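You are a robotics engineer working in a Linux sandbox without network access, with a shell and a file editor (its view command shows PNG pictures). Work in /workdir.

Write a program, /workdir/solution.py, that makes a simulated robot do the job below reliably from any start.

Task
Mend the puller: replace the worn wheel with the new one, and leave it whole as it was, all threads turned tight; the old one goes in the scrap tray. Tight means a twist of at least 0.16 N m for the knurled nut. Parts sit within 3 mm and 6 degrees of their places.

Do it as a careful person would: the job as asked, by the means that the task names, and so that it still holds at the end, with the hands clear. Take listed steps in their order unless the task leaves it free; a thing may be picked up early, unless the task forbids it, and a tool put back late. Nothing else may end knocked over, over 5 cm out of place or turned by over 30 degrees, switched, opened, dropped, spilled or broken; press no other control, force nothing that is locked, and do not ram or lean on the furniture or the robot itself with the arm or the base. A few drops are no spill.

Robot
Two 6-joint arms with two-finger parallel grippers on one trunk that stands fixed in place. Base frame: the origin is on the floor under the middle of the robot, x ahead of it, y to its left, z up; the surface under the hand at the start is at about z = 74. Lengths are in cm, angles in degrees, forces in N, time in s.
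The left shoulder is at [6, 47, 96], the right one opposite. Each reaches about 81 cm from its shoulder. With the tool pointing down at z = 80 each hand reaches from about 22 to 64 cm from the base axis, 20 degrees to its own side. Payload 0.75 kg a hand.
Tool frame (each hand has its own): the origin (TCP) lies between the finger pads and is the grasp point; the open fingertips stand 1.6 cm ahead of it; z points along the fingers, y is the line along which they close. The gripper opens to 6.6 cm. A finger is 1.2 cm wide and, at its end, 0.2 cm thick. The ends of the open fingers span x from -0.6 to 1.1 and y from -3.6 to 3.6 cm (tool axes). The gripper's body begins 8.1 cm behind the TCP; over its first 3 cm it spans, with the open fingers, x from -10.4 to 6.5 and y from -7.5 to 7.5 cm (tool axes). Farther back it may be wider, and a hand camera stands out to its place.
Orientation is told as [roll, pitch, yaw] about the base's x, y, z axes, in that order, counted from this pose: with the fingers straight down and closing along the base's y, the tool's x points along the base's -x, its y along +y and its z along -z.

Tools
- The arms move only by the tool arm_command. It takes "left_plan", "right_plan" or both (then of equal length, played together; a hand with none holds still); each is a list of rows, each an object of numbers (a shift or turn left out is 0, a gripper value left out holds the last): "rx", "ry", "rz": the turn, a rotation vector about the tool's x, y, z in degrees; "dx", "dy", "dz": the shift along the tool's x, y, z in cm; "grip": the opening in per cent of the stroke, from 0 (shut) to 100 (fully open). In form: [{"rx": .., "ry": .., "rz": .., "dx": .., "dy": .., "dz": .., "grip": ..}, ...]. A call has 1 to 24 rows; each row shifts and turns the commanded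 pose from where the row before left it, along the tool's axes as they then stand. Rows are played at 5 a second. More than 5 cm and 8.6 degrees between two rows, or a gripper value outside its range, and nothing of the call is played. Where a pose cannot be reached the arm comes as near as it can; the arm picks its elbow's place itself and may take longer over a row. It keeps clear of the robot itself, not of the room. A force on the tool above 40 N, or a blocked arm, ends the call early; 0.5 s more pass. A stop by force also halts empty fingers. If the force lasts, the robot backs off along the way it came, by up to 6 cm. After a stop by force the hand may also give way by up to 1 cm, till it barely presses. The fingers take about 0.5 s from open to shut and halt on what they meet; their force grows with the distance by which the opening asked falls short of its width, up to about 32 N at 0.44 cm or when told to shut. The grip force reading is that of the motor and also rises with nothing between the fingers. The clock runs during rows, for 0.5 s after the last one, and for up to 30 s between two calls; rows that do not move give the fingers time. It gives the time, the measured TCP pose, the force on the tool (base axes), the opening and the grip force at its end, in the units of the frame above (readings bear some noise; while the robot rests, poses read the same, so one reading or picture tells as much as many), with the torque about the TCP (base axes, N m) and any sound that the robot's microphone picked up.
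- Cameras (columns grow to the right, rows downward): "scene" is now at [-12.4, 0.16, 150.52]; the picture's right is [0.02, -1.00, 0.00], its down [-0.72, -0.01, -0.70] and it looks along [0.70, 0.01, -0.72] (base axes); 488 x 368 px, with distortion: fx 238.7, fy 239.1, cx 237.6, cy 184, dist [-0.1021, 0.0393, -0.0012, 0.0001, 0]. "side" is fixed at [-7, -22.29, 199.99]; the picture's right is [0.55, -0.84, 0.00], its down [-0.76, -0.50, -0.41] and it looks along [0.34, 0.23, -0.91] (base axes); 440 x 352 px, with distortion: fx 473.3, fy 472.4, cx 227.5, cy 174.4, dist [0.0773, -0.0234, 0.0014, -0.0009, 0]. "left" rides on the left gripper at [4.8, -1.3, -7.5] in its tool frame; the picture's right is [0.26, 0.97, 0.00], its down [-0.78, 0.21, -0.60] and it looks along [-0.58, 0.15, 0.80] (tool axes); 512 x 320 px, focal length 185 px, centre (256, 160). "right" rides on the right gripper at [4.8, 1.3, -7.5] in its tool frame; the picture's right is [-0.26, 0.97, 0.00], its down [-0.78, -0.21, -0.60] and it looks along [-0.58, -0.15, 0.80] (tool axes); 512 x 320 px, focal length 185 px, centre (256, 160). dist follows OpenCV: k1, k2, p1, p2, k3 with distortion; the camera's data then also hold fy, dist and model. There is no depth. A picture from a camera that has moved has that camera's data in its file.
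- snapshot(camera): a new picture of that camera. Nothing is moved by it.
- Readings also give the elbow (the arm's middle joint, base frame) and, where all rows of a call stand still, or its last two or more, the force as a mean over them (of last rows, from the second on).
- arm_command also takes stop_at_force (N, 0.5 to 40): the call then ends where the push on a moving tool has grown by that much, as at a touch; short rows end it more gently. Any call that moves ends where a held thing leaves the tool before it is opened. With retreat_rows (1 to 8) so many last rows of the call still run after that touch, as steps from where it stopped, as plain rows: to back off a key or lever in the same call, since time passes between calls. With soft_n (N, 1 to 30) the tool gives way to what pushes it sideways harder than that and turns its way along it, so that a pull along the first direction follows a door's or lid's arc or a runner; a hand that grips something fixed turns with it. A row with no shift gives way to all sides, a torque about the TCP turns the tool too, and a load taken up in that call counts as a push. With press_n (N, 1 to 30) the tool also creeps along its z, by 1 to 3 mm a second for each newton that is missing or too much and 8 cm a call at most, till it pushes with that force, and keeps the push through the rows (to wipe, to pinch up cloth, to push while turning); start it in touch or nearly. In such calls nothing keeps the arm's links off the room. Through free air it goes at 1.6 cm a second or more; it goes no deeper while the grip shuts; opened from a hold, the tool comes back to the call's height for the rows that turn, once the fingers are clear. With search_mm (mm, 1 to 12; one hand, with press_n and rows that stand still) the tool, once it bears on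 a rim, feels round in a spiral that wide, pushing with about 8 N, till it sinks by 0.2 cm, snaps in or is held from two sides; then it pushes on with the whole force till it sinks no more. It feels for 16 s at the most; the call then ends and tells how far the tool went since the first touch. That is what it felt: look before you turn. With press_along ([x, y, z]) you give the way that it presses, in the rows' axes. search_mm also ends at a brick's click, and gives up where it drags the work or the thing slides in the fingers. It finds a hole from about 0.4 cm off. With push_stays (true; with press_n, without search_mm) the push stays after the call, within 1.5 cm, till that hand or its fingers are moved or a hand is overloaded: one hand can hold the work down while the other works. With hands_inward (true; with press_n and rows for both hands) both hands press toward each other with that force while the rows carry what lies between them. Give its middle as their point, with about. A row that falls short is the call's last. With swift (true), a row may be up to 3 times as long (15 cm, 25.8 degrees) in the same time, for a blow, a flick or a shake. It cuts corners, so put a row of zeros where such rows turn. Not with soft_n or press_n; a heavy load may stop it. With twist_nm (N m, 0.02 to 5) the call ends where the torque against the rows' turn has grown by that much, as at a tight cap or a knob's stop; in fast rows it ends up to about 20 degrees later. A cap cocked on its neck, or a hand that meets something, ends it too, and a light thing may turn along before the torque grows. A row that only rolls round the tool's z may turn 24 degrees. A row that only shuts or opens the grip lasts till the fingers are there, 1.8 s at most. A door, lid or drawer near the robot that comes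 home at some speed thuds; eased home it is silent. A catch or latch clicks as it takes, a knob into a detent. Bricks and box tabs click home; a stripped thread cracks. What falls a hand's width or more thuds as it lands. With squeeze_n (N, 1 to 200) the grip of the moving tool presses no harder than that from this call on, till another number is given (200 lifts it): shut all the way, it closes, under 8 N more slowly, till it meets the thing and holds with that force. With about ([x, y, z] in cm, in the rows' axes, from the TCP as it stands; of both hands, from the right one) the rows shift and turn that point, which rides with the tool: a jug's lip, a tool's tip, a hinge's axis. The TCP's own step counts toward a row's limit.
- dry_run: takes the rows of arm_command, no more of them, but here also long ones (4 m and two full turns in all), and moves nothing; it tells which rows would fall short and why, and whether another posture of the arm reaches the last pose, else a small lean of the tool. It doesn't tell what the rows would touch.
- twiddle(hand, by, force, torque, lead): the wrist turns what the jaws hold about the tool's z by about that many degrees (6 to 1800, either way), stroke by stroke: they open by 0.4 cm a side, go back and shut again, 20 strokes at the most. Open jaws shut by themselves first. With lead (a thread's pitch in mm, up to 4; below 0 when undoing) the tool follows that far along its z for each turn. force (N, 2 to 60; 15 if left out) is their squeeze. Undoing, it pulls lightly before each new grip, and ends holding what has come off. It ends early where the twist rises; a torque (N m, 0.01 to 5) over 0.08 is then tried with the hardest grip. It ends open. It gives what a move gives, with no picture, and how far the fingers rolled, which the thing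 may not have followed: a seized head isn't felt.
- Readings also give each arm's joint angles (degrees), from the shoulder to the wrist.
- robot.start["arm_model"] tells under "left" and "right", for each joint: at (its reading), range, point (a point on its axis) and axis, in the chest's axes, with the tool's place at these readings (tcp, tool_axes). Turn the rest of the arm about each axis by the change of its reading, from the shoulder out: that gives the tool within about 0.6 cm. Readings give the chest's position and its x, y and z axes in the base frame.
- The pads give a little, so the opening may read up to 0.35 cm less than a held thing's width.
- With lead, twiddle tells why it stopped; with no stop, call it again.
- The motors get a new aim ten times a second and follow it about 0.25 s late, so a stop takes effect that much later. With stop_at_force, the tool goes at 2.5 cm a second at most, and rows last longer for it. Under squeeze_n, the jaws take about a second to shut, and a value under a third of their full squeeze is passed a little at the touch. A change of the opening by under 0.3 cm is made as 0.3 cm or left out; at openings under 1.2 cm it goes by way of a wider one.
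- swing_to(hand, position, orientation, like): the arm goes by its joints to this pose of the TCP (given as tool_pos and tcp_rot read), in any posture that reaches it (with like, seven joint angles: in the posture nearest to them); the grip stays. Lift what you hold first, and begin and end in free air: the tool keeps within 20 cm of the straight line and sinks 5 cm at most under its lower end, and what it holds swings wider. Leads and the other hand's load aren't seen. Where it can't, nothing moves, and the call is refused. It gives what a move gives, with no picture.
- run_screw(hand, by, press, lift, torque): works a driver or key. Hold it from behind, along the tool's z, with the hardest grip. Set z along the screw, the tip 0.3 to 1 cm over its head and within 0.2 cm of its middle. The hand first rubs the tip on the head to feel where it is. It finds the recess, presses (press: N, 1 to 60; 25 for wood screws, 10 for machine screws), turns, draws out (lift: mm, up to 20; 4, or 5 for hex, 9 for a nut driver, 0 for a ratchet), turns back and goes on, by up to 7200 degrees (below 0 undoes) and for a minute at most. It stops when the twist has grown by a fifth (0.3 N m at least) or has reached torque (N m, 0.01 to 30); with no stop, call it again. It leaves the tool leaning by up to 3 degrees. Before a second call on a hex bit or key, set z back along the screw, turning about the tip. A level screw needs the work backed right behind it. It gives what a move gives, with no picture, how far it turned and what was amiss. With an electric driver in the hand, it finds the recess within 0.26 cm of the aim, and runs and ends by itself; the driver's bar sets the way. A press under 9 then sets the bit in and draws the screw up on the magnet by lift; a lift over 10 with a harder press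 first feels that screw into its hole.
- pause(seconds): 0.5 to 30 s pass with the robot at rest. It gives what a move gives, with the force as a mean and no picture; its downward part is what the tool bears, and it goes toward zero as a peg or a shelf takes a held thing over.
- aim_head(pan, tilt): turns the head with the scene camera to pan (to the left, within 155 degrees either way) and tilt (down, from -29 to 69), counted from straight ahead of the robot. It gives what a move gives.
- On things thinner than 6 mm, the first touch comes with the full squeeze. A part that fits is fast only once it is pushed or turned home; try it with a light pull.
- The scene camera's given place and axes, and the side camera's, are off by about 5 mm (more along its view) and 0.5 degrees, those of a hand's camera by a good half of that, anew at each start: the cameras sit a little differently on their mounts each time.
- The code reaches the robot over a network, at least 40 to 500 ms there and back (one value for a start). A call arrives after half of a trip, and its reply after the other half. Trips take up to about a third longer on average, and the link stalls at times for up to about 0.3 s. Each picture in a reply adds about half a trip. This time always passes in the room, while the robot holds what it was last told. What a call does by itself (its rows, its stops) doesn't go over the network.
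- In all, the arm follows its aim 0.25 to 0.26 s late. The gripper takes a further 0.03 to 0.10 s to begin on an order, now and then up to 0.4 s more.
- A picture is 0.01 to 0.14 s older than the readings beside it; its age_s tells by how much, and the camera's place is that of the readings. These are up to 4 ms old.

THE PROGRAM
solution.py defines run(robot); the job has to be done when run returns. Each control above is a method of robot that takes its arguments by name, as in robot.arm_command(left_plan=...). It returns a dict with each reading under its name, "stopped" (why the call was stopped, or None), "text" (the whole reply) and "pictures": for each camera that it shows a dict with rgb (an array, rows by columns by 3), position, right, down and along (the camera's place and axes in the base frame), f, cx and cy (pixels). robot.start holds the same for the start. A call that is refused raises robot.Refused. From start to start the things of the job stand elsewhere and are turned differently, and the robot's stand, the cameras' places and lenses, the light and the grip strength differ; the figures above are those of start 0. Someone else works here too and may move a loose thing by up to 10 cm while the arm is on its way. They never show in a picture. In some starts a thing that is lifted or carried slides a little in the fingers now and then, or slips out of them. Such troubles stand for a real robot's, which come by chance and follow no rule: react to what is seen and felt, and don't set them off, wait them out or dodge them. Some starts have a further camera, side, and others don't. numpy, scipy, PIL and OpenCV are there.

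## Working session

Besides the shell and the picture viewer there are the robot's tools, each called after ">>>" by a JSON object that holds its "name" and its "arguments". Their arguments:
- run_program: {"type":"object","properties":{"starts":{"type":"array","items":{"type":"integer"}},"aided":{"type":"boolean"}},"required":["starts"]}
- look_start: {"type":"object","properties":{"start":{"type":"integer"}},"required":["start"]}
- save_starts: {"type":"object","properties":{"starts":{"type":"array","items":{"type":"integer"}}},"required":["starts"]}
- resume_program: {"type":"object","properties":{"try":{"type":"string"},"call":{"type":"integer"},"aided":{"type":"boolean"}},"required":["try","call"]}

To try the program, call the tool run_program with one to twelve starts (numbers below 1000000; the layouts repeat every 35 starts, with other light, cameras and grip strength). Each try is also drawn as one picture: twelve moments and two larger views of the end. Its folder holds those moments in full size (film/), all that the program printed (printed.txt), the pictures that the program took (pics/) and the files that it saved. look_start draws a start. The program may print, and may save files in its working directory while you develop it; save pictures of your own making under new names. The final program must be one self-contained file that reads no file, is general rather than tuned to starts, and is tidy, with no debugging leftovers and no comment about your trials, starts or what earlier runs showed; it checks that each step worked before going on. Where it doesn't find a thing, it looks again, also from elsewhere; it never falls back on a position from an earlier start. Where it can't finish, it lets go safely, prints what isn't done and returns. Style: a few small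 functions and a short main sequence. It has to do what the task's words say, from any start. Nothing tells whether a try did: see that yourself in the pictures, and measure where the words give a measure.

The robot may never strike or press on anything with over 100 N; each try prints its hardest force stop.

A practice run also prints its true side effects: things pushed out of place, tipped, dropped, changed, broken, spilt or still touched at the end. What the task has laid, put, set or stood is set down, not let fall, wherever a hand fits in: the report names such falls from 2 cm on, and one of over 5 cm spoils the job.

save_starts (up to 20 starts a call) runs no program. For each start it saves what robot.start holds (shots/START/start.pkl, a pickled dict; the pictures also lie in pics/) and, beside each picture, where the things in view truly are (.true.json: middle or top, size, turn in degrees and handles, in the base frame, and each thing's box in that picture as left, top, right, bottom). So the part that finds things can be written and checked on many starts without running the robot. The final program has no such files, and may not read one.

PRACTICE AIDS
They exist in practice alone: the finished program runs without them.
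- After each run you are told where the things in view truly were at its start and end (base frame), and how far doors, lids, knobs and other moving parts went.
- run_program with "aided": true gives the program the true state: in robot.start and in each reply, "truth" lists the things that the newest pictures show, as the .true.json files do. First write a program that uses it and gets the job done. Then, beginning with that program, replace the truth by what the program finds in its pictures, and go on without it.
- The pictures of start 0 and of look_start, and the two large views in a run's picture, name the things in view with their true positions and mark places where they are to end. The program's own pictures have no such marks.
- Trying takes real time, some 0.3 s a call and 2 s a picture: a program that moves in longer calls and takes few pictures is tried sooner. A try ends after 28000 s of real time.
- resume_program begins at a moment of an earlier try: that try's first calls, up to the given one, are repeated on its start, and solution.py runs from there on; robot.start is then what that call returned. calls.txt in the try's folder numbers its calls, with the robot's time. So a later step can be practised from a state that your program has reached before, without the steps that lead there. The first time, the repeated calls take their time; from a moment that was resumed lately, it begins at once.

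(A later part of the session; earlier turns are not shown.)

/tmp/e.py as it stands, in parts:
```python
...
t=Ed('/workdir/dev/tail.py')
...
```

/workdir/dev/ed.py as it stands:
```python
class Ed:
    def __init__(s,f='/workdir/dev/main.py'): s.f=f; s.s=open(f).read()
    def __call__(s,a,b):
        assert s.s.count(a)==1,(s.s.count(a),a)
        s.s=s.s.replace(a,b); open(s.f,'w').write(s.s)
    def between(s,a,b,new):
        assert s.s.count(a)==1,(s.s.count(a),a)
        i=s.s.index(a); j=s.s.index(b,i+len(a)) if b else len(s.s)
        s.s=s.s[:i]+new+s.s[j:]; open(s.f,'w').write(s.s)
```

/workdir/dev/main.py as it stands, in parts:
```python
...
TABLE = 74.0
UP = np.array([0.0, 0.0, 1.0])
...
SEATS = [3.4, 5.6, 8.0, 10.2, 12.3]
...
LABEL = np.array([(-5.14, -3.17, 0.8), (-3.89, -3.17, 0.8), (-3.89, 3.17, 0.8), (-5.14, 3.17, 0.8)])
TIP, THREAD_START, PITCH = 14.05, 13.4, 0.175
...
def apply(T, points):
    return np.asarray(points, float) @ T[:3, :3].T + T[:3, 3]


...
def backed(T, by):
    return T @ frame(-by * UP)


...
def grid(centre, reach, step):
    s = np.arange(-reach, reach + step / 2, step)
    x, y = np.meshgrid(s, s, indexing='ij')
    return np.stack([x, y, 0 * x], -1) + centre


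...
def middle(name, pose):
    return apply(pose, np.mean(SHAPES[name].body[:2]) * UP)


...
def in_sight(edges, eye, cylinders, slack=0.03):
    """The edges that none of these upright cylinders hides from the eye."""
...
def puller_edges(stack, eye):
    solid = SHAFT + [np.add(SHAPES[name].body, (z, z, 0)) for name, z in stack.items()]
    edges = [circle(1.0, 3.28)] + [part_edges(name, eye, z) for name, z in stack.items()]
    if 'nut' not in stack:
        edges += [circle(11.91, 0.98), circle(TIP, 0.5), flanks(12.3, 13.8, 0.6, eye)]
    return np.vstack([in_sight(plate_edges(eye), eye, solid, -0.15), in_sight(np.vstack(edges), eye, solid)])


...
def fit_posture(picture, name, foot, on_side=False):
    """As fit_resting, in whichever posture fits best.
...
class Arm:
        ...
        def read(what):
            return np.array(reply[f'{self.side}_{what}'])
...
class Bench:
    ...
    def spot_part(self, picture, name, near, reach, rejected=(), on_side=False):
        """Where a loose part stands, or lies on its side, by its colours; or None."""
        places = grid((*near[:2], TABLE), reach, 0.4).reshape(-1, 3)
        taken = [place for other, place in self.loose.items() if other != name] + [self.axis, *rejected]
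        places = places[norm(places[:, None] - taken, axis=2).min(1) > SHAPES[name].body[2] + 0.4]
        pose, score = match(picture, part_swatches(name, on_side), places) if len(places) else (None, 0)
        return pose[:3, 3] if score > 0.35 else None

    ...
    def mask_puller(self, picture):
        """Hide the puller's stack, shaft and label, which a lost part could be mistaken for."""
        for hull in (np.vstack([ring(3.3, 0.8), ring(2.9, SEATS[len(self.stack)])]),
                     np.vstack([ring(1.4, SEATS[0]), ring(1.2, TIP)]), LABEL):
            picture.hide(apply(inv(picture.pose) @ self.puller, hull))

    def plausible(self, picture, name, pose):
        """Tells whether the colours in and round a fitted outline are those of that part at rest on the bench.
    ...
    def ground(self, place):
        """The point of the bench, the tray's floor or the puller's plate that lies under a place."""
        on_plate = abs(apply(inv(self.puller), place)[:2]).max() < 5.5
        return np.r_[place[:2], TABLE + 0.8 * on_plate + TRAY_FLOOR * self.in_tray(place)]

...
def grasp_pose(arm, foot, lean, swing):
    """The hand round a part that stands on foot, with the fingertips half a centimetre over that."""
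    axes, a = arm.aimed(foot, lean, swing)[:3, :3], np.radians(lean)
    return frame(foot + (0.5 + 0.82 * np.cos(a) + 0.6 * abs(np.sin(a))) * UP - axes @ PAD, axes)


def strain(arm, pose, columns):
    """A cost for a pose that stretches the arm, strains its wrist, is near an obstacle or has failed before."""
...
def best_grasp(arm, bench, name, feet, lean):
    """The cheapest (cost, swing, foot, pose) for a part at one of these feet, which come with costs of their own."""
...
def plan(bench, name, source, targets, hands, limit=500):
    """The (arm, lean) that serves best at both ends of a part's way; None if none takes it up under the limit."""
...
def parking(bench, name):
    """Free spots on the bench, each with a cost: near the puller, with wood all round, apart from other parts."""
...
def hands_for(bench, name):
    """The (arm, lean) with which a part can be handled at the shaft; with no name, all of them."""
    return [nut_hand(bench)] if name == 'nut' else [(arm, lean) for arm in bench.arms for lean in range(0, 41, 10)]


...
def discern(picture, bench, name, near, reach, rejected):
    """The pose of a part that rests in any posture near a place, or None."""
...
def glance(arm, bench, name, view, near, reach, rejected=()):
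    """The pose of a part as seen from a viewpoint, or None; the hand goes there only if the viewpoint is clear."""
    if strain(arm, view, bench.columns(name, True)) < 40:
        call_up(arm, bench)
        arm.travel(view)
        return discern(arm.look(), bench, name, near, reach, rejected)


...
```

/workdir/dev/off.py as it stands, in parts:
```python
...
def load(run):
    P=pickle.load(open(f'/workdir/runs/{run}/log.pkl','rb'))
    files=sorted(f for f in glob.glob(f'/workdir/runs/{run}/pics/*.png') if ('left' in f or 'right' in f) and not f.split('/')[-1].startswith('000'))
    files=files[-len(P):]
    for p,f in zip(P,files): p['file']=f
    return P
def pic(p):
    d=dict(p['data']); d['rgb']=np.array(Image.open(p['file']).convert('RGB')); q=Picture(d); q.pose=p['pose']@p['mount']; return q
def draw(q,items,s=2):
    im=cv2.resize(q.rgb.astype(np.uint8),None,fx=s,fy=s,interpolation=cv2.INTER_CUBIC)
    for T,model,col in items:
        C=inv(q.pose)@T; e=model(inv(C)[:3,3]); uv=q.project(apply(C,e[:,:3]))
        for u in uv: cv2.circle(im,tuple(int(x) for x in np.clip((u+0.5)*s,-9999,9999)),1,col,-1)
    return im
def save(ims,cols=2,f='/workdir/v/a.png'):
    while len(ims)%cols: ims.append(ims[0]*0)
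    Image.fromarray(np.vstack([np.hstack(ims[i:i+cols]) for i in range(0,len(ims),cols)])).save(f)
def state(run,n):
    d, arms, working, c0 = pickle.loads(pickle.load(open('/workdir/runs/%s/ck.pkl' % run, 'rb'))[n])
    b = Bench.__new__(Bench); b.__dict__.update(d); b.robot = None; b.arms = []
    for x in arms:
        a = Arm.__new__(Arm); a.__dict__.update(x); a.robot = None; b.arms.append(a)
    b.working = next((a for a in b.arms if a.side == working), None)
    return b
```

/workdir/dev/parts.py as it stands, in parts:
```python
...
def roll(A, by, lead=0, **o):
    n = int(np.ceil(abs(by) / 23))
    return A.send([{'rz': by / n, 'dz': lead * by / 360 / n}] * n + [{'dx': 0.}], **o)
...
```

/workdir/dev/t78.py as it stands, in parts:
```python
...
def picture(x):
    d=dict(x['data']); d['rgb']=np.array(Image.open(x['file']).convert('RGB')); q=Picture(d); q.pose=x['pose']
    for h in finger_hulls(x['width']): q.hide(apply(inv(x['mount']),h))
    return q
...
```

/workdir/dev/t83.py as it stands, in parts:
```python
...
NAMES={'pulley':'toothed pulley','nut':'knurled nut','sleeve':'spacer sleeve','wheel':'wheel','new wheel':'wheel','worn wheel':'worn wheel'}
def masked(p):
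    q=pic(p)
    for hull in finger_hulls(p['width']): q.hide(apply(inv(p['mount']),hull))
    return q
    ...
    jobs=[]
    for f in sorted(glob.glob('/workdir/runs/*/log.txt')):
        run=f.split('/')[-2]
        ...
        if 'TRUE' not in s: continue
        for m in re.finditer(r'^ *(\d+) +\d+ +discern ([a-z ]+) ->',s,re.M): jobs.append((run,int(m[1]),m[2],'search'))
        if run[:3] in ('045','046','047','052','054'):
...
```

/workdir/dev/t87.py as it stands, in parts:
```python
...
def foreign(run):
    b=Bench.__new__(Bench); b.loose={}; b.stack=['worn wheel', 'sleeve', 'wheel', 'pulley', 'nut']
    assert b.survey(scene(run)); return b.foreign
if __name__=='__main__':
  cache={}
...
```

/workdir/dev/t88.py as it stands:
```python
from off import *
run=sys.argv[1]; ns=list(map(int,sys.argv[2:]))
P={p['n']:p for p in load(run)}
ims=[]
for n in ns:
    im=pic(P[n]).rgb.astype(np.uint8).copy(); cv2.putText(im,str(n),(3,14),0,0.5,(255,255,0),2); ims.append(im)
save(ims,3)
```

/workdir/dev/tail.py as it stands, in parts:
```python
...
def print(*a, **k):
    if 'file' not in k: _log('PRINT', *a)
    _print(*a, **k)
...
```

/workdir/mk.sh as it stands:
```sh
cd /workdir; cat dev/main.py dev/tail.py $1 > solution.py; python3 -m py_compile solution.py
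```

View /workdir/v/a.png

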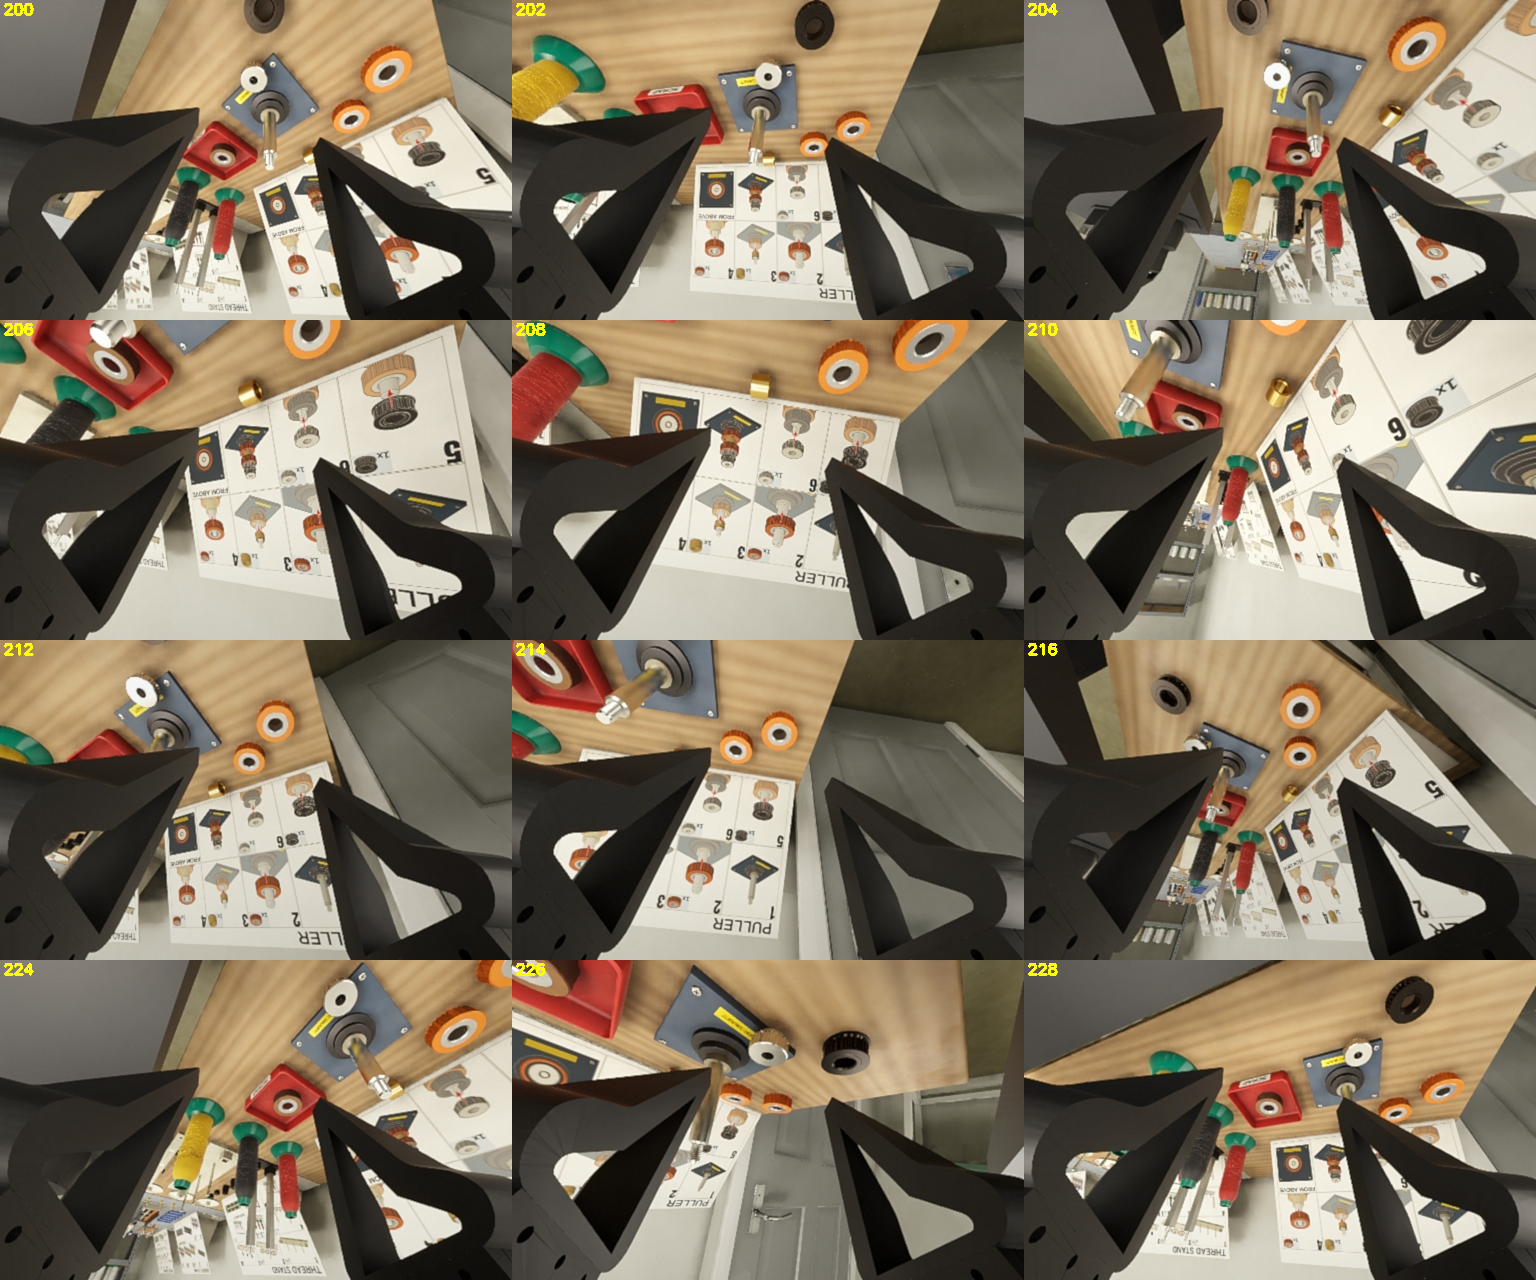

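```bash
cd /workdir/dev; grep "TRUE" ../runs/062_start163/log.txt | sed -n 1,8p | cut -c1-250; sed -n '/^20[4-6] /p;/^21[23] /p;/^22[4-6] /p' ../runs/062_start163/log.txt | grep -v "fit_part\|match" | cut -c1-160; cat > t89.py <<'EOF'
from off import *
from t83 import masked
run='062_start163'; P={p['n']:p for p in load(run)}; name='nut'
for n in (200,202,204,212,224,226,228):
  for mask in (0,1):
    q=masked(P[n]); b=state(run,n)
    if mask: b.mask_puller(q)
    out=[]
    for on_side in (False,True):
        tried=[]
        while len(tried)<3:
            rough=b.spot_part(q,name,np.array([33,2,74.]),18 if n!=226 else 3,tried,on_side)
            if rough is None: break
            tried.append(rough)
            pose,share=fit_posture(q,name,b.ground(rough),on_side)
            if norm((pose[:3,3]-(33,2,0))[:2])<4: out.append('%s rough %s %s %.2f %s'%('S' if on_side else 'F',b.ground(rough),pose[:3,3],share,b.plausible(q,name,pose)))
    print(n,mask,out)
EOF
python3 t89.py
```

```text
159  320    TRUE wheel [ 6.3 15.9  0. ] tilt 0 yaw 56.0; spacer sleeve [-10.2  -9.3   0. ] tilt 0 yaw -101.0; wheel [10.5  9.   0. ] tilt 0 yaw -75.0; toothed pulley [-10.5    8.4   -0.05] tilt 0 yaw -94.0; knurled nut [-3.2 16.2  0. ] tilt 0 yaw 142
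171  340    TRUE spacer sleeve [14.2 -1.   0.4] tilt 90 yaw 179.0
194  385    TRUE knurled nut [-5.9  2.2  1. ] tilt 0 yaw 134.0
251  538    TRUE toothed pulley [ -6.4  -11.3    1.15] tilt 90 yaw -68.0; knurled nut [-8.2  2.3  0.9] tilt 90 yaw 90.0; worn wheel [  2.  -15.1   0.4] tilt 0 yaw -109.0; scrap tray [  1.4 -15.3   0. ] tilt 0 yaw -91.0
277  592    TRUE toothed pulley [-10.8    5.7    1.15] tilt 90 yaw -64.0; knurled nut [-7.7  1.3  0.9] tilt 90 yaw 91.0; scrap tray [  1.5 -15.3   0. ] tilt 0 yaw -91.0
293  624    TRUE knurled nut [-7.7  0.2  0.9] tilt 90 yaw 91.0
309  655    TRUE toothed pulley [-11.     5.8    1.25] tilt 90 yaw -63.0
325  687    TRUE toothed pulley [-10.7    5.1    1.25] tilt 90 yaw -63.0
204  410    discern nut -> [32.33  2.12 74.01]
204  410    plan nut -> (20.63,left,40,0,[32.33  2.12 74.  ],[31.78  1.8  76.28])
205  416    l move [ 7.25  6.9  20.5 ] miss [-0.1  -0.04 -0.01] 0.4 F [-5.8  5.2 -0.2] w 6.55
206  416    discern nut -> None
212  433    discern nut -> [32.45  1.75 74.01]
212  433    plan nut -> (18.58,left,40,0,[32.45  1.75 74.  ],[31.89  2.07 76.28])
213  439    l move [-2.52 14.26 22.2 ] miss [-0.09 -0.02  0.16] 0.3 F [-3.4  5.3 -1.4] w 6.55
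224  468    discern nut -> [32.86  2.89 74.44]
224  468    plan nut -> (19.34,left,40,0,[32.68  2.69 74.  ],[32.12  2.36 76.28])
225  476    l move [-12.21  -1.61  10.71] miss [ 0.12 -0.04 -0.01] 0.3 F [ 0.7 -2.5  1.9] w 6.55
226  476    discern nut -> None
200 0 ['F rough [33.67  4.8  74.8 ] [33.53  5.4  76.79] 0.40 False', 'F rough [32.6  2.2 74. ] [32.59  2.14 74.42] 0.73 True']
200 1 ['F rough [33.85  4.55 74.8 ] [33.53  5.4  76.79] 0.39 False', 'F rough [32.6  2.  74. ] [32.63  2.15 74.  ] 0.74 True']
202 0 ['F rough [33.4  4.8 74.8] [32.73  5.07 76.78] 0.39 False', 'F rough [32.8  2.4 74.8] [32.56  2.51 74.82] 0.78 True']
202 1 ['F rough [33.8   4.56 74.8 ] [32.76  5.06 76.78] 0.48 False', 'F rough [32.8   1.93 74.8 ] [32.46  2.56 74.81] 0.81 True', 'S rough [33.05  5.04 74.8 ] [33.24  4.38 76.6 ] 0.67 False']
204 0 ['F rough [33.72  4.72 74.8 ] [32.51  3.46 76.82] 0.43 True', 'F rough [32.2  2.  74. ] [32.42  2.32 74.02] 0.72 True', 'S rough [31.73  2.67 74.  ] [32.2   0.95 75.82] 0.55 True', 'S rough [33.57  6.2  74.  ] [32.26  5.65 75.83] 0.70 False']
204 1 ['F rough [33.67  4.67 74.8 ] [32.65  5.37 76.78] 0.41 False', 'F rough [32.4  2.  74. ] [32.33  2.11 74.01] 0.69 True', 'S rough [34.42  6.11 74.  ] [32.26  5.62 75.82] 0.71 False']
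212 0 ['F rough [32.47  1.87 74.  ] [32.39  1.97 74.45] 0.76 True', 'F rough [33.8  5.  74.8] [33.01  4.89 76.8 ] 0.45 True', 'S rough [31.85  2.15 74.  ] [32.25  0.65 75.81] 0.59 True', 'S rough [33.68  6.24 74.  ] [32.4   5.73 75.8 ] 0.72 False']
212 1 ['F rough [32.6  1.8 74. ] [32.45  1.75 74.01] 0.71 True']
224 0 ['F rough [32.73  2.53 74.  ] [32.91  2.89 74.43] 0.81 True']
224 1 ['F rough [33.2  4.7 74.8] [33.25  4.92 76.8 ] 0.35 False', 'F rough [35.13  2.93 74.8 ] [33.71  2.59 74.77] 0.38 False']
226 0 ['F rough [33.8  3.4 74.8] [32.61  2.56 74.82] 0.84 True', 'F rough [36.   2.6 74.8] [34.19  2.78 76.69] 0.34 True', 'F rough [36.  -0.6 74.8] [34.13 -0.35 76.71] 0.41 True', 'S rough [31.44  2.76 74.  ] [30.25  3.85 75.81] 0.60 True', 'S rough [33.8  3.  74.8] [33.44  3.36 76.56] 0.57 True', 'S rough [36.   3.6 74.8] [34.92  4.12 76.5 ] 0.49 True']
226 1 ['F rough [33.8  3.4 74.8] [32.68  2.61 74.84] 0.73 False', 'F rough [33.47  0.47 74.8 ] [33.06  1.93 77.4 ] 0.41 False', 'F rough [31.07  3.8  74.  ] [32.86  3.93 76.08] 0.35 True', 'S rough [34.   3.  74.8] [33.55  2.51 76.48] 0.50 True', 'S rough [31.43  2.83 74.  ] [30.25  3.85 75.81] 0.61 True', 'S rough [31.4  0.2 74. ] [32.    2.88 75.85] 0.49 False']
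228 0 ['F rough [33.   2.6 74.8] [32.4   2.63 74.8 ] 0.78 True', 'S rough [32.28  4.24 74.  ] [30.94  3.33 75.8 ] 0.54 True']
228 1 ['F rough [32.87  2.93 74.8 ] [31.92  3.73 76.79] 0.45 True', 'F rough [36.2  3.2 74.8] [34.98  4.41 76.78] 0.21 False', 'S rough [32.57  4.21 74.  ] [32.49  3.62 75.78] 0.57 True']
```

```bash
cd /workdir/dev; cat > t90.py <<'EOF'
from off import *
run='062_start163'
b=state(run,204); foot=np.array([32.33,2.12,74.]); cols=b.columns('nut',True)
print(b.axis,b.loose)
for arm,lean in hands_for(b,None):
    c,sw,f,T=best_grasp(arm,b,'nut',[(foot,0)],lean)
    print(arm.side,lean,sw,'%.0f'%c,['%.0f'%strain(arm,backed(T,k),cols) for k in (0,4,7,11)])
b=state(run,279); name='pulley'
from t83 import masked
P={p['n']:p for p in load(run)}
pose,share=fit_posture(masked(P[279]),name,np.array([27.7,6.3,74]),True); print(pose,share,b.loose)
foot, columns = middle(name, pose) - 1.2 * UP, b.columns(name, True)
for arm in b.arms:
    for lean, end_lean, extra in ((-35, 45, 0), (45, -35, 0), (10, 10, 80)):
        cost, sw, sp, end = best_grasp(arm, b, name, parking(b, name), end_lean)
        o=[(swing,int(strain(arm,grasp_pose(arm, foot, lean, swing),columns))) for swing in range(-110,111,2) if abs(grasp_pose(arm, foot, lean, swing)[:3, 1] @ pose[:3, 2]) < 0.02]
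        print(arm.side,lean,end_lean,'end cost %.0f'%cost,sw,sp,o)
EOF
python3 t90.py
```

```text
[38.25  0.37 74.  ] {'new wheel': array([44.39, 16.24, 74.  ]), 'pulley': array([27.94,  9.05, 74.  ]), 'wheel': array([48.93,  9.19, 74.  ]), 'worn wheel': array([ 39.16, -14.7 ,  74.4 ]), 'nut': array([32.77,  2.16, 74.  ])}
left 0 15 220 ['220', '64', '9', '3']
left 10 0 133 ['133', '16', '4', '3']
left 20 90 81 ['77', '1', '0', '0']
left 30 90 23 ['19', '0', '0', '0']
left 40 90 17 ['13', '44', '28', '54']
right 0 90 142 ['138', '97', '2', '1']
right 10 -30 140 ['139', '15', '1', '0']
right 20 -30 78 ['77', '1', '0', '0']
right 30 -30 21 ['21', '1', '0', '0']
right 40 -30 16 ['16', '46', '29', '54']
[[ 0.   -0.43 -0.9  28.85]
 [ 0.    0.9  -0.43  6.86]
 [ 1.    0.    0.   76.29]
 [ 0.    0.    0.    1.  ]] 0.863013698630137 {'new wheel': array([44.39, 16.24, 74.  ]), 'wheel': array([48.93,  9.19, 74.  ]), 'worn wheel': array([ 39.16, -14.7 ,  74.4 ]), 'pulley': array([27.87,  6.39, 74.  ])}
left -35 45 end cost 8 -40 [27.75  4.87 74.  ] [(-92, 278), (88, 111)]
left 45 -35 end cost 5 -40 [29.25 16.87 74.  ] [(-92, 86), (88, 500)]
left 10 10 end cost 3 0 [27.75  9.37 74.  ] [(-92, 8), (88, 0)]
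right -35 45 end cost 5 -40 [36.75 12.37 74.  ] [(-40, 1000)]
right 45 -35 end cost 12 -40 [ 27.75 -14.63  74.  ] [(-40, 497)]
right 10 10 end cost 4 -40 [27.75  6.37 74.  ] [(-40, 0)]
```

```bash
cd /workdir/dev; cat > e13.py <<'EOF'
from ed import Ed
e=Ed()
e("""LABEL = np.array([(-5.14, -3.17, 0.8), (-3.89, -3.17, 0.8), (-3.89, 3.17, 0.8), (-5.14, 3.17, 0.8)])
""","")
e("""    for a, b, n in zip(LABEL, np.roll(LABEL, -1, 0), (3, 14, 3, 14)):
""","""    label = np.array([(-5.14, -3.17, 0.8), (-3.89, -3.17, 0.8), (-3.89, 3.17, 0.8), (-5.14, 3.17, 0.8)])
    for a, b, n in zip(label, np.roll(label, -1, 0), (3, 14, 3, 14)):
""")
e.between("    def mask_puller(self, picture):","    def plausible(","")
e("    bench.mask_puller(picture)\n","")
e("""        places = grid((*near[:2], TABLE), reach, 0.4).reshape(-1, 3)
""","""        places, offset = grid((*near[:2], TABLE), reach, 0.4).reshape(-1, 3), 1.5 * UP - self.axis
        column = [(0, (*SEATS, TIP)[len(self.stack)], 2.8), (0, TIP, 1.1)]
        places = in_sight(places + offset, picture.pose[:3, 3] - self.axis, column, -0.5) - offset
""")
e('''"""Where a loose part stands, or lies on its side, by its colours; or None."""''',
  '''"""Where a loose part stands, or lies on its side, by its colours and not behind the puller; or None."""''')
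e("abs(apply(inv(self.puller), place)[:2]).max() < 5.5","abs(apply(inv(self.puller), place)[:2]).max() < 6.2")
e("while len(tried) < len(rejected) + 3:","while len(tried) < len(rejected) + 5 - 2 * on_side:")
e("""                how = plan(bench, name, None, [(foot, 0)], hands_for(bench, None))
                pose = how and glance(how.arm, bench, name, backed(how.end, 11), foot, 3)
""","""                pose = glance(*close_view(bench, name, foot), bench, name, foot, 3)
""")
e("def glance(arm, bench, name, view, near, reach, rejected=()):","def glance(arm, view, bench, name, near, reach, rejected=()):")
e("pose = glance(arm, bench, name, view, place, 18, rejected)","pose = glance(arm, view, bench, name, place, 18, rejected)")
e('''def search(bench, name):
''','''def close_view(bench, name, foot):
    """The arm and the pose that suit best for a close look at a part."""
    columns = bench.columns(name, True)
    views = [(abs(swing) / 45 + 3 * (arm is not bench.working), arm, backed(grasp_pose(arm, foot, lean, swing), 11))
             for arm, lean in hands_for(bench, None) for swing in (0, -45, 45)]
    return min(views, key=lambda view: view[0] + strain(*view[1:], columns))[1:]


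def search(bench, name):
''')
e('''"""The ways to turn a tumbled part towards upright, or else to move it clear, as (cost, arm, grasp, end pose)."""''',
  '''"""The ways to turn a tumbled part towards upright, the further the better, as (cost, arm, grasp, end pose)."""''')
e("""        for lean, end_lean, extra in ((-35, 45, 0), (45, -35, 0), (10, 10, 80)):
            cost, _, _, end = best_grasp(arm, bench, name, parking(bench, name), end_lean)
""","""        for lean, end_lean in ((-35, 45), (-5, 45), (15, -35), (30, -35), (45, -35)):
            cost, _, _, end = best_grasp(arm, bench, name, parking(bench, name), end_lean)
            cost += 80 - abs(end_lean - lean)
""")
e("yield cost + extra + strain(arm, grasp, columns)","yield cost + strain(arm, grasp, columns)")
EOF
python3 e13.py; awk 'length>120' main.py; diff main_v49.py main.py
cat > t91.py <<'EOF'
from off import *
from t83 import masked, NAMES
from t87 import foreign
import re, os, multiprocessing as mp
FC={}
def job(a):
    run,n,name,kind=a
    P={p['n']:p for p in load(run)}
    if n not in P or P[n]['held']: return None
    p=P[n]; b=state(run,n); q=masked(p)
    if not hasattr(b,'foreign'):
        if run not in FC: FC[run]=foreign(run)
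        b.foreign=FC[run]
    T=p['pose']; near=T[:3,3]+T[:3,2]*(T[2,3]-TABLE-8)/-T[2,2]
    pose=discern(q,b,name,near,18,())
    tr=[np.array(t['centre']) for t in (p['truth'] or []) if t['name']==NAMES[name] and 'centre' in t and t['centre'][2]<77.5 and t['centre'][2]>74]
    if pose is None: return dict(run=run,n=n,name=name,kind=kind,pose=None)
    m=middle(name,pose)
    return dict(run=run,n=n,name=name,kind=kind,pose=pose,m=m,true=min([norm((t-m)[:2]) for t in tr],default=99))
if __name__=='__main__':
    jobs=[]
    for f in sorted(glob.glob('/workdir/runs/*/log.txt')):
        run=f.split('/')[-2]
        if int(run[:3])<35 or not os.path.exists(f.replace('log.txt','ck.pkl')): continue
        s=open(f).read()
        if 'TRUE' not in s: continue
        for m in re.finditer(r'^ *(\d+) +\d+ +discern ([a-z ]+) ->',s,re.M): jobs.append((run,int(m[1]),m[2],'search'))
        if run[:3] in ('045','052','061'):
            ns=[p['n'] for p in load(run)][2:3]
            jobs+=[(run,n,name,'neg') for n in ns for name in ('pulley','nut','sleeve')]
    print(len(jobs),flush=True)
    with mp.Pool(2) as pool: R=[r for r in pool.map(job,jobs,8) if r]
    pickle.dump(R,open('t91.pkl','wb'))
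EOF
export OMP_NUM_THREADS=1 OPENBLAS_NUM_THREADS=1; time python3 t91.py
```

```text
694,695c694,697
<         """Where a loose part stands, or lies on its side, by its colours; or None."""
<         places = grid((*near[:2], TABLE), reach, 0.4).reshape(-1, 3)
---
>         """Where a loose part stands, or lies on its side, by its colours and not behind the puller; or None."""
>         places, offset = grid((*near[:2], TABLE), reach, 0.4).reshape(-1, 3), 1.5 * UP - self.axis
>         column = [(0, (*SEATS, TIP)[len(self.stack)], 2.8), (0, TIP, 1.1)]
>         places = in_sight(places + offset, picture.pose[:3, 3] - self.axis, column, -0.5) - offset
714a717
>         self.foreign = cells[ndimage.binary_erosion(seen & ~wood)]
720a724,738
>     def plausible(self, picture, name, pose):
>         """Tells whether the colours in and round a fitted outline are those of that part at rest on the bench.
> 
>         Where the chart has no free wood, the picture has to show it all round the part.
>         """
>         shape, centre = SHAPES[name], middle(name, pose)
>         if abs(pose[2, 2]) < 0.5 and any(norm((place - centre)[:2]) < SHAPES[other].body[2] + 0.5
>                                          for other, place in self.loose.items() if other != name):
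>             return False
>         inside = np.vstack([centre + f * (apply(pose, outline(name)) - centre) for f in (0.55, 0.8)])
>         own = picture.has(' '.join(colour for _, colour in shape.face), inside)[0] & ~picture.has('plate', inside)[0]
>         free = picture.share('wood red plate', centre + ring(shape.body[2] + 2.5, 0, 24))
>         uncharted = (norm(self.foreign - self.ground(centre), axis=1) < 0.5).any()
>         return own.mean() > 0.45 and free > (0.85 if uncharted else 0.35)
> 
726c744
<         on_plate = abs(apply(inv(self.puller), place)[:2]).max() < 5.5
---
>         on_plate = abs(apply(inv(self.puller), place)[:2]).max() < 6.2
886c904
<             if share > (0.55 if within == 2 else 0.65):
---
>             if share > 0.55 if within == 2 else share > 0.65 and bench.plausible(picture, name, pose):
1191c1209
<         while len(tried) < len(rejected) + 3:
---
>         while len(tried) < len(rejected) + 5 - 2 * on_side:
1197c1215
<             if share - 0.04 * on_side > best_share:
---
>             if share - 0.04 * on_side > best_share and bench.plausible(picture, name, pose):
1202c1220
< def glance(arm, bench, name, view, near, reach, rejected=()):
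---
> def glance(arm, view, bench, name, near, reach, rejected=()):
1209a1228,1235
> def close_view(bench, name, foot):
>     """The arm and the pose that suit best for a close look at a part."""
>     columns = bench.columns(name, True)
>     views = [(abs(swing) / 45 + 3 * (arm is not bench.working), arm, backed(grasp_pose(arm, foot, lean, swing), 11))
>              for arm, lean in hands_for(bench, None) for swing in (0, -45, 45)]
>     return min(views, key=lambda view: view[0] + strain(*view[1:], columns))[1:]
> 
> 
1216c1242
<             pose = glance(arm, bench, name, view, place, 18, rejected)
---
>             pose = glance(arm, view, bench, name, place, 18, rejected)
1219,1220c1245
<                 how = plan(bench, name, None, [(foot, 0)], hands_for(bench, None))
<                 pose = how and glance(how.arm, bench, name, backed(how.end, 11), foot, 3)
---
>                 pose = glance(*close_view(bench, name, foot), bench, name, foot, 3)
1229c1254
<     """The ways to turn a tumbled part towards upright, or else to move it clear, as (cost, arm, grasp, end pose)."""
---
>     """The ways to turn a tumbled part towards upright, the further the better, as (cost, arm, grasp, end pose)."""
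1233c1258
<         for lean, end_lean, extra in ((-35, 45, 0), (45, -35, 0), (10, 10, 80)):
---
>         for lean, end_lean in ((-35, 45), (-5, 45), (15, -35), (30, -35), (45, -35)):
1234a1260
>             cost += 80 - abs(end_lean - lean)
1240c1266
<                     yield cost + extra + strain(arm, grasp, columns) + (swing / 45) ** 2, arm, grasp, lowered
---
>                     yield cost + strain(arm, grasp, columns) + (swing / 45) ** 2, arm, grasp, lowered
607multiprocessing.pool.RemoteTraceback: 
"""
Traceback (most recent call last):
  File "/workdir/dev/t91.py", line 10, in job
    p=P[n]; b=state(run,n); q=masked(p)
              ~~~~~^^^^^^^
  File "/workdir/dev/off.py", line 25, in state
    d, arms, working, c0 = pickle.loads(pickle.load(open('/workdir/runs/%s/ck.pkl' % run, 'rb'))[n])
                                        ~~~~~~~~~~~~~~~~~~~~~~~~~~~~~~~~~~~~~~~~~~~~~~~~~~~~~~~~^^^
KeyError: 258
"""

The above exception was the direct cause of the following exception:

Traceback (most recent call last):
  File "/workdir/dev/t91.py", line 32, in <module>
    with mp.Pool(2) as pool: R=[r for r in pool.map(job,jobs,8) if r]
                                           ~~~~~~~~^^^^^^^^^^^^
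KeyError: 258

real	8m49.980s
user	17m7.226s
sys	0m17.954s
```

```bash
cd /workdir/dev; sed -i 's/    p=P\[n\]; b=state(run,n); q=masked(p)/    p=P[n]; q=masked(p)\n    try: b=state(run,n)\n    except KeyError: return None/' t91.py; export OMP_NUM_THREADS=1 OPENBLAS_NUM_THREADS=1; (nohup python3 t91.py > t91.out 2>&1 &) ; sleep 5; cd ..; sh mk.sh dev/x4.py
```

```text
(no output)
```

>>> {"name": "resume_program", "arguments": {"try": "061_start163", "call": 156, "aided": true}}

```text
start 163: the program ran to its end; ended at 1167 s after 399 calls; force stops 3, the hardest at 44 N; side effects: scrap tray was pushed out of place; scrap tray was dropped, not set down; puller spacer was dropped, not set down; puller nut was dropped, not set down; puller pulley was dropped, not set down; picture: runs/063_start163/film.png
truly, at the start (base frame, cm): wheel middle [44.8, 16.4, 75.1], turned 56.0 degrees; wheel middle [38.5, 0.5, 83.1], turned -90.0 degrees; toothed pulley middle [38.5, 0.5, 85.2], turned -90.0 degrees; knurled nut middle [38.5, 0.5, 87.3], turned -90.0 degrees; worn wheel middle [38.5, 0.5, 78.5], turned -90.0 degrees; scrap tray top [39.5, -14.7, 74.4], turned -90.0 degrees; binding thread cone middle [28.5, -29.2, 82.4], turned -40.0 degrees; binding thread cone middle [41.0, -29.2, 82.4], turned 10.0 degrees; scrap tray middle [39.5, -14.7, 75.5], turned -90.0 degrees; binding thread cone middle [53.5, -29.2, 82.4], turned -90.0 degrees; square post middle [50.0, -39.7, 86.6], turned -90.0 degrees; square post middle [56.0, -39.7, 86.6], turned -90.0 degrees; puller leaflet middle [65.0, 0.5, 87.3], turned -91.0 degrees; post holder middle [53.0, -39.7, 75.6], turned 0.0 degrees
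truly, at the end (base frame, cm): wheel middle [44.8, 17.6, 75.1], turned 56.0 degrees; spacer sleeve middle [48.1, 14.4, 75.6], turned 156.0 degrees; wheel middle [25.1, 20.9, 76.8], turned 150.0 degrees; toothed pulley middle [30.8, -12.3, 76.9], turned 55.0 degrees; knurled nut middle [30.9, -0.9, 75.5], turned -147.0 degrees; worn wheel middle [36.3, -8.7, 76.2], turned -112.0 degrees; scrap tray top [33.8, -8.8, 75.0], turned -90.0 degrees; scrap tray middle [33.8, -8.9, 76.1], turned -90.0 degrees; binding thread cone middle [28.5, -29.2, 82.4], turned -40.0 degrees; binding thread cone middle [41.0, -29.2, 82.4], turned 10.0 degrees; binding thread cone middle [53.5, -29.2, 82.4], turned -90.0 degrees; square post middle [50.0, -39.7, 86.6], turned -90.0 degrees; puller leaflet middle [65.0, 0.5, 87.3], turned -91.0 degrees; square post middle [56.0, -39.7, 86.6], turned -90.0 degrees; post holder middle [53.0, -39.7, 75.6], turned 0.0 degrees; thread guide bar middle [27.0, -58.2, 75.8], turned -90.0 degrees
truly, parts that move: door lever turns from 0 (shut) to 40 (open) degrees: -0 at the start, -0 to -0 on the way, -0 at the end
Setback: dropped.
Setback: dropped.
Setback: dropped.
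Setback: dropped.
Setback: the right arm was held up on its way.
Setback: the right arm was held up on its way.
Setback: dropped.
Setback: dropped.
Setback: dropped.
Setback: dropped.
Setback: dropped.
Setback: the pulley is not where it was.
Setback: the pulley is not where it was.
Setback: the pulley is not where it was.
Setback: the pulley is not where it was.
Setback: not upright.
Setback: the right arm was held up on its way.
Setback: dropped.
```

```bash
cd /workdir; grep "DROP\|RESULT\|PRINT\|== \(turn_up\)\|discern\|stopped\|Error" runs/063_start163/log.txt | grep -v "dropped" | cut -c1-150 | awk '/-> None/{n++; next} {if(n) print "      (" n " x None)"; n=0; print}'
```

```text
167  335 DROP sleeve [ 7.39 -5.57  0.  ]
177  352    discern sleeve -> [45.42 -4.3  74.  ]
179  357    discern sleeve -> [45.58 -4.33 74.04]
180  357 RESULT ok sleeve 22 s
191  383 DROP nut [-5.22  1.88  0.  ]
201  402    discern nut -> [32.83  2.09 74.81]
203  407    discern nut -> [32.89  2.07 74.83]
204  407 RESULT ok nut 25 s
214  429 DROP pulley [2.76 4.35 0.  ]
224  450    discern pulley -> [47.87  5.66 76.22]
226  455    discern pulley -> [47.95  5.58 76.26]
226  455 == turn_up  pulley [47.95  5.58 76.26]
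240  486    discern pulley -> [28.01 13.59 74.03]
242  490    discern pulley -> [28.05 13.59 74.05]
243  490 RESULT ok pulley 61 s
253  510 DROP wheel [-3.34 -0.31  0.  ]
263  531    discern wheel -> [33.5  -6.7  76.79]
266  540    discern wheel -> [33.19 -6.16 77.58]
266  540 == turn_up  wheel [33.19 -6.16 77.58]
281  582    discern wheel -> [36.36 13.73 74.  ]
283  586    discern wheel -> [36.39 13.76 74.  ]
284  586 RESULT ok wheel 76 s
294  608    !! ['stopped in row 3 (right hand): the force on the tool passed its limit at 44 N (the readings are from after the stop); the commanded p
294  608 PRINT Setback: the right arm was held up on its way.
298  614    discern sleeve -> [45.47 -4.25 74.  ]
300  620    discern sleeve -> [45.66 -4.2  74.02]
311  639    !! ['stopped in row 3 (right hand): the force on the tool passed its limit at 40 N (the readings are from after the stop); the commanded p
311  639 PRINT Setback: the right arm was held up on its way.
315  646    discern sleeve -> [45.42 -4.3  74.  ]
317  651    discern sleeve -> [45.68 -4.22 74.01]
332  679 DROP sleeve [1.1  2.92 0.  ]
346  708 RESULT FAIL sleeve the puller does not look as it should
357  734 DROP nut [6.69 0.16 0.  ]
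367  754    discern nut -> [52.22 -3.98 76.  ]
370  765    discern nut -> [51.83 -4.34 76.04]
370  765 == turn_up  nut [51.83 -4.34 76.04]
386  804    discern nut -> [27.27  0.12 74.02]
388  809    discern nut -> [27.2   0.09 74.03]
389  809 RESULT ok nut 75 s
399  831 DROP pulley [-2.73  2.33  0.  ]
409  850    discern pulley -> [32.14  9.08 74.04]
411  856    discern pulley -> [32.25  9.02 74.04]
412  856 RESULT ok pulley 24 s
422  877 DROP nut [-8.11  7.67  0.  ]
432  896    discern nut -> [30.39 -1.05 76.36]
434  902    discern nut -> [30.54 -0.8  75.82]
434  902 == turn_up  nut [30.54 -0.8  75.82]
434  902 RESULT FAIL nut the nut has fallen over where no hand can right it
444  925 DROP pulley [-5.86 -6.9   0.  ]
454  945    discern pulley -> [ 31.46 -14.06  76.22]
456  950    discern pulley -> [ 30.94 -12.67  76.22]
456  950 == turn_up  pulley [ 30.94 -12.67  76.22]
458  956 PRINT Setback: the pulley is not where it was.
463  967    discern pulley -> [ 30.74 -13.45  76.24]
465  971    discern pulley -> [ 29.59 -15.55  76.2 ]
465  971 == turn_up  pulley [ 29.59 -15.55  76.2 ]
469  980 PRINT Setback: the pulley is not where it was.
473  987    discern pulley -> [ 30.78 -13.29  76.2 ]
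475  991    discern pulley -> [ 29.49 -13.36  76.2 ]
475  991 == turn_up  pulley [ 29.49 -13.36  76.2 ]
479 1000 PRINT Setback: the pulley is not where it was.
483 1008    discern pulley -> [ 28.86 -12.32  76.2 ]
485 1012    discern pulley -> [ 29.53 -13.35  76.2 ]
485 1012 == turn_up  pulley [ 29.53 -13.35  76.2 ]
490 1025 PRINT Setback: the pulley is not where it was.
495 1036    discern pulley -> [ 30.3  -14.07  76.2 ]
497 1040    discern pulley -> [ 29.56 -13.21  74.16]
498 1040 PRINT Setback: not upright.
502 1047    discern pulley -> [ 28.38 -12.72  76.2 ]
504 1052    discern pulley -> [ 29.47 -12.27  76.21]
504 1052 == turn_up  pulley [ 29.47 -12.27  76.21]
512 1068    !! ['stopped in row 2 (right hand): the force on the tool passed its limit at 44 N (the readings are from after the stop); the commanded p
512 1068 PRINT Setback: the right arm was held up on its way.
512 1068 RESULT FAIL pulley the pulley could not be moved
524 1094 DROP wheel [ 2.77 12.37  0.  ]
      (9 x None)
552 1160    discern wheel -> [36.48 -9.68 74.02]
554 1166    discern wheel -> [36.34 -8.91 74.85]
555 1166 RESULT ok wheel 72 s
```

```bash
cd /workdir; L=runs/063_start163/log.txt; awk '$1>=284 && $1<=296' $L | grep -v "fit_part\|match" | cut -c1-210; echo ...; awk '$1>=332 && $1<=346' $L | grep -v "fit_part\|match" | cut -c1-210; cd dev; python3 t88.py 063_start163 288 290 336 338 340 434 456 458 465 467 469 504
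```

```text
284  586 RESULT ok wheel 76 s
284  586    plan sleeve -> (16.92,right,30,30,[26.25 -4.13 74.  ],[26.36 -4.62 76.38])
285  593    l move [-10.25  32.63  36.  ] miss [-0.08 -0.08 -0.04] 0.7 F [ 0.3 -0.3 -4.3] w 6.60
285  593 == pick_up right  sleeve 30 30
286  597    r move [  5.81 -10.45  11.9 ] miss [-0.01 -0.06 -0.4 ] 0.7 F [0.  0.7 2.8] w 6.60
288  599    r move [ 6.58 -7.4   5.84] miss [ 0.17 -0.13  0.01] 0.5 F [-3.7 -3.5  1.7] w 6.60
290  602    r move [ 7.04 -6.14  3.68] miss [ 0.49 -0.3   0.18] 0.8 F [-3.1 -4.4  3.5] w 6.58
291  604    r move [ 7.23 -5.41  2.38] miss [0.02 0.01 0.54] 0.5 F [ -9.9 -12.3  14.7] w 6.60
292  605    r move [ 7.23 -5.41  2.38] miss [0.06 0.06 0.53] 0.4 F [-15.6 -17.3  21.5] w 6.60
293  606    r move [ 7.23 -5.41  2.38] miss [0.15 0.07 0.52] 0.6 F [-15.6 -19.7  29.5] w 6.60
294  608    !! ['stopped in row 3 (right hand): the force on the tool passed its limit at 44 N (the readings are from after the stop); the commanded pose is now the measured one']
294  608    r move [ 7.23 -5.41  2.38] miss [0.13 0.08 0.57] 0.4 F [-1.  -1.3  0.3] w 6.60
294  608 PRINT Setback: the right arm was held up on its way.
294  608 == recover  sleeve
295  609    grip 100 6.6 0.1
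296  612    r move [  5.26 -13.11  16.7 ] miss [-0.26 -0.03 -0.44] 0.4 F [ 3.   3.  -2.4] w 6.60
296  612 == search  sleeve
...
332  679    !! ['heard: thud']
332  679    grip 100 6.6 0.1
332  679 DROP sleeve [1.1  2.92 0.  ]
332  679 PRINT Setback: dropped.
332  679 == recover  sleeve
333  680    grip 100 6.6 0.0
334  682    r move [ 0.06  2.51 23.27] miss [ 0.14 -0.08 -0.69] 0.5 F [ 1.4  2.7 -3.2] w 6.60
335  684    r move [-3.64 -4.97 22.54] miss [-0.07 -0.12  0.26] 0.6 F [5.1 6.8 1.3] w 6.60
336  684    TRUE wheel [ 6.3 16.5  0. ] tilt 0 yaw 55.0; spacer sleeve [7.4 0.3 0.4] tilt 90 yaw -99.0
336  684    fit9 share 0.58 [ 0.09  0.02 -0.1  -0.33 -0.03 -0.43  0.   -0.    0.02]
337  688    r move [-0.15 -6.91 22.2 ] miss [0.06 0.07 0.5 ] 0.5 F [-5.3 -5.6 -1.6] w 6.60
338  688    fit9 share 0.57 [ 0.15 -0.09 -0.05 -0.74 -0.04  0.21 -0.06  0.16  0.04]
339  694    r move [-6.54 -2.23 22.2 ] miss [-0.15  0.09  0.03] 0.4 F [-1.7 -5.7 -0.8] w 6.60
340  694    fit9 share 0.62 [ 0.08 -0.04 -0.03 -0.19 -0.09 -0.1  -0.12 -0.11 -0.01]
341  700    r move [-2.94 -7.57 21.54] miss [ 0.19 -0.09 -0.35] 0.6 F [ 5.   6.  -0.9] w 6.60
342  700    fit9 share 0.53 [ 0.04 -0.05 -0.13 -0.67  0.11  0.12 -0.05  0.28  0.09]
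343  704    r move [-6.33 -5.09 21.54] miss [-0.14  0.    0.34] 0.4 F [-2.5 -5.5 -1.8] w 6.60
344  704    fit9 share 0.58 [ 0.01 -0.   -0.11  0.06  0.07 -0.52  0.2   0.13  0.05]
345  708    r move [-5.74 -7.84 20.45] miss [-0.09 -0.09 -0.4 ] 0.5 F [ 3.6  6.2 -1.1] w 6.60
346  708    fit9 share 0.45 [-0.   -0.83 -0.54 -0.37  0.62 -0.16 -1.13 -1.13  0.49]
346  708 RESULT FAIL sleeve the puller does not look as it should
346  708    plan nut -> (18.97,left,40,30,[27.75  3.37 74.  ],[27.91  3.99 76.28])Traceback (most recent call last):
  File "/workdir/dev/t88.py", line 6, in <module>
    im=pic(P[n]).rgb.astype(np.uint8).copy(); cv2.putText(im,str(n),(3,14),0,0.5,(255,255,0),2); ims.append(im)
           ~^^^
KeyError: 288
```

```bash
cd /workdir/dev; cat > t92.py <<'EOF'
from off import *
run=sys.argv[1]; ns=list(map(int,sys.argv[2:]))
P={p['n']:p for p in load(run)}
ims=[]
for n in ns:
    p=P[n]; q=pic(p); b=state(run,n)
    im=draw(q,[(b.puller,lambda e:puller_edges(dict(zip(b.stack,SEATS)),e),(0,255,0))],1); cv2.putText(im,str(n),(3,14),0,0.5,(255,255,0),2); ims.append(im)
save(ims,3)
EOF
python3 t92.py 063_start163 287 289 336 338 340 434 456 458 465 467 469 504; cat t91.out
```

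```text
607
```

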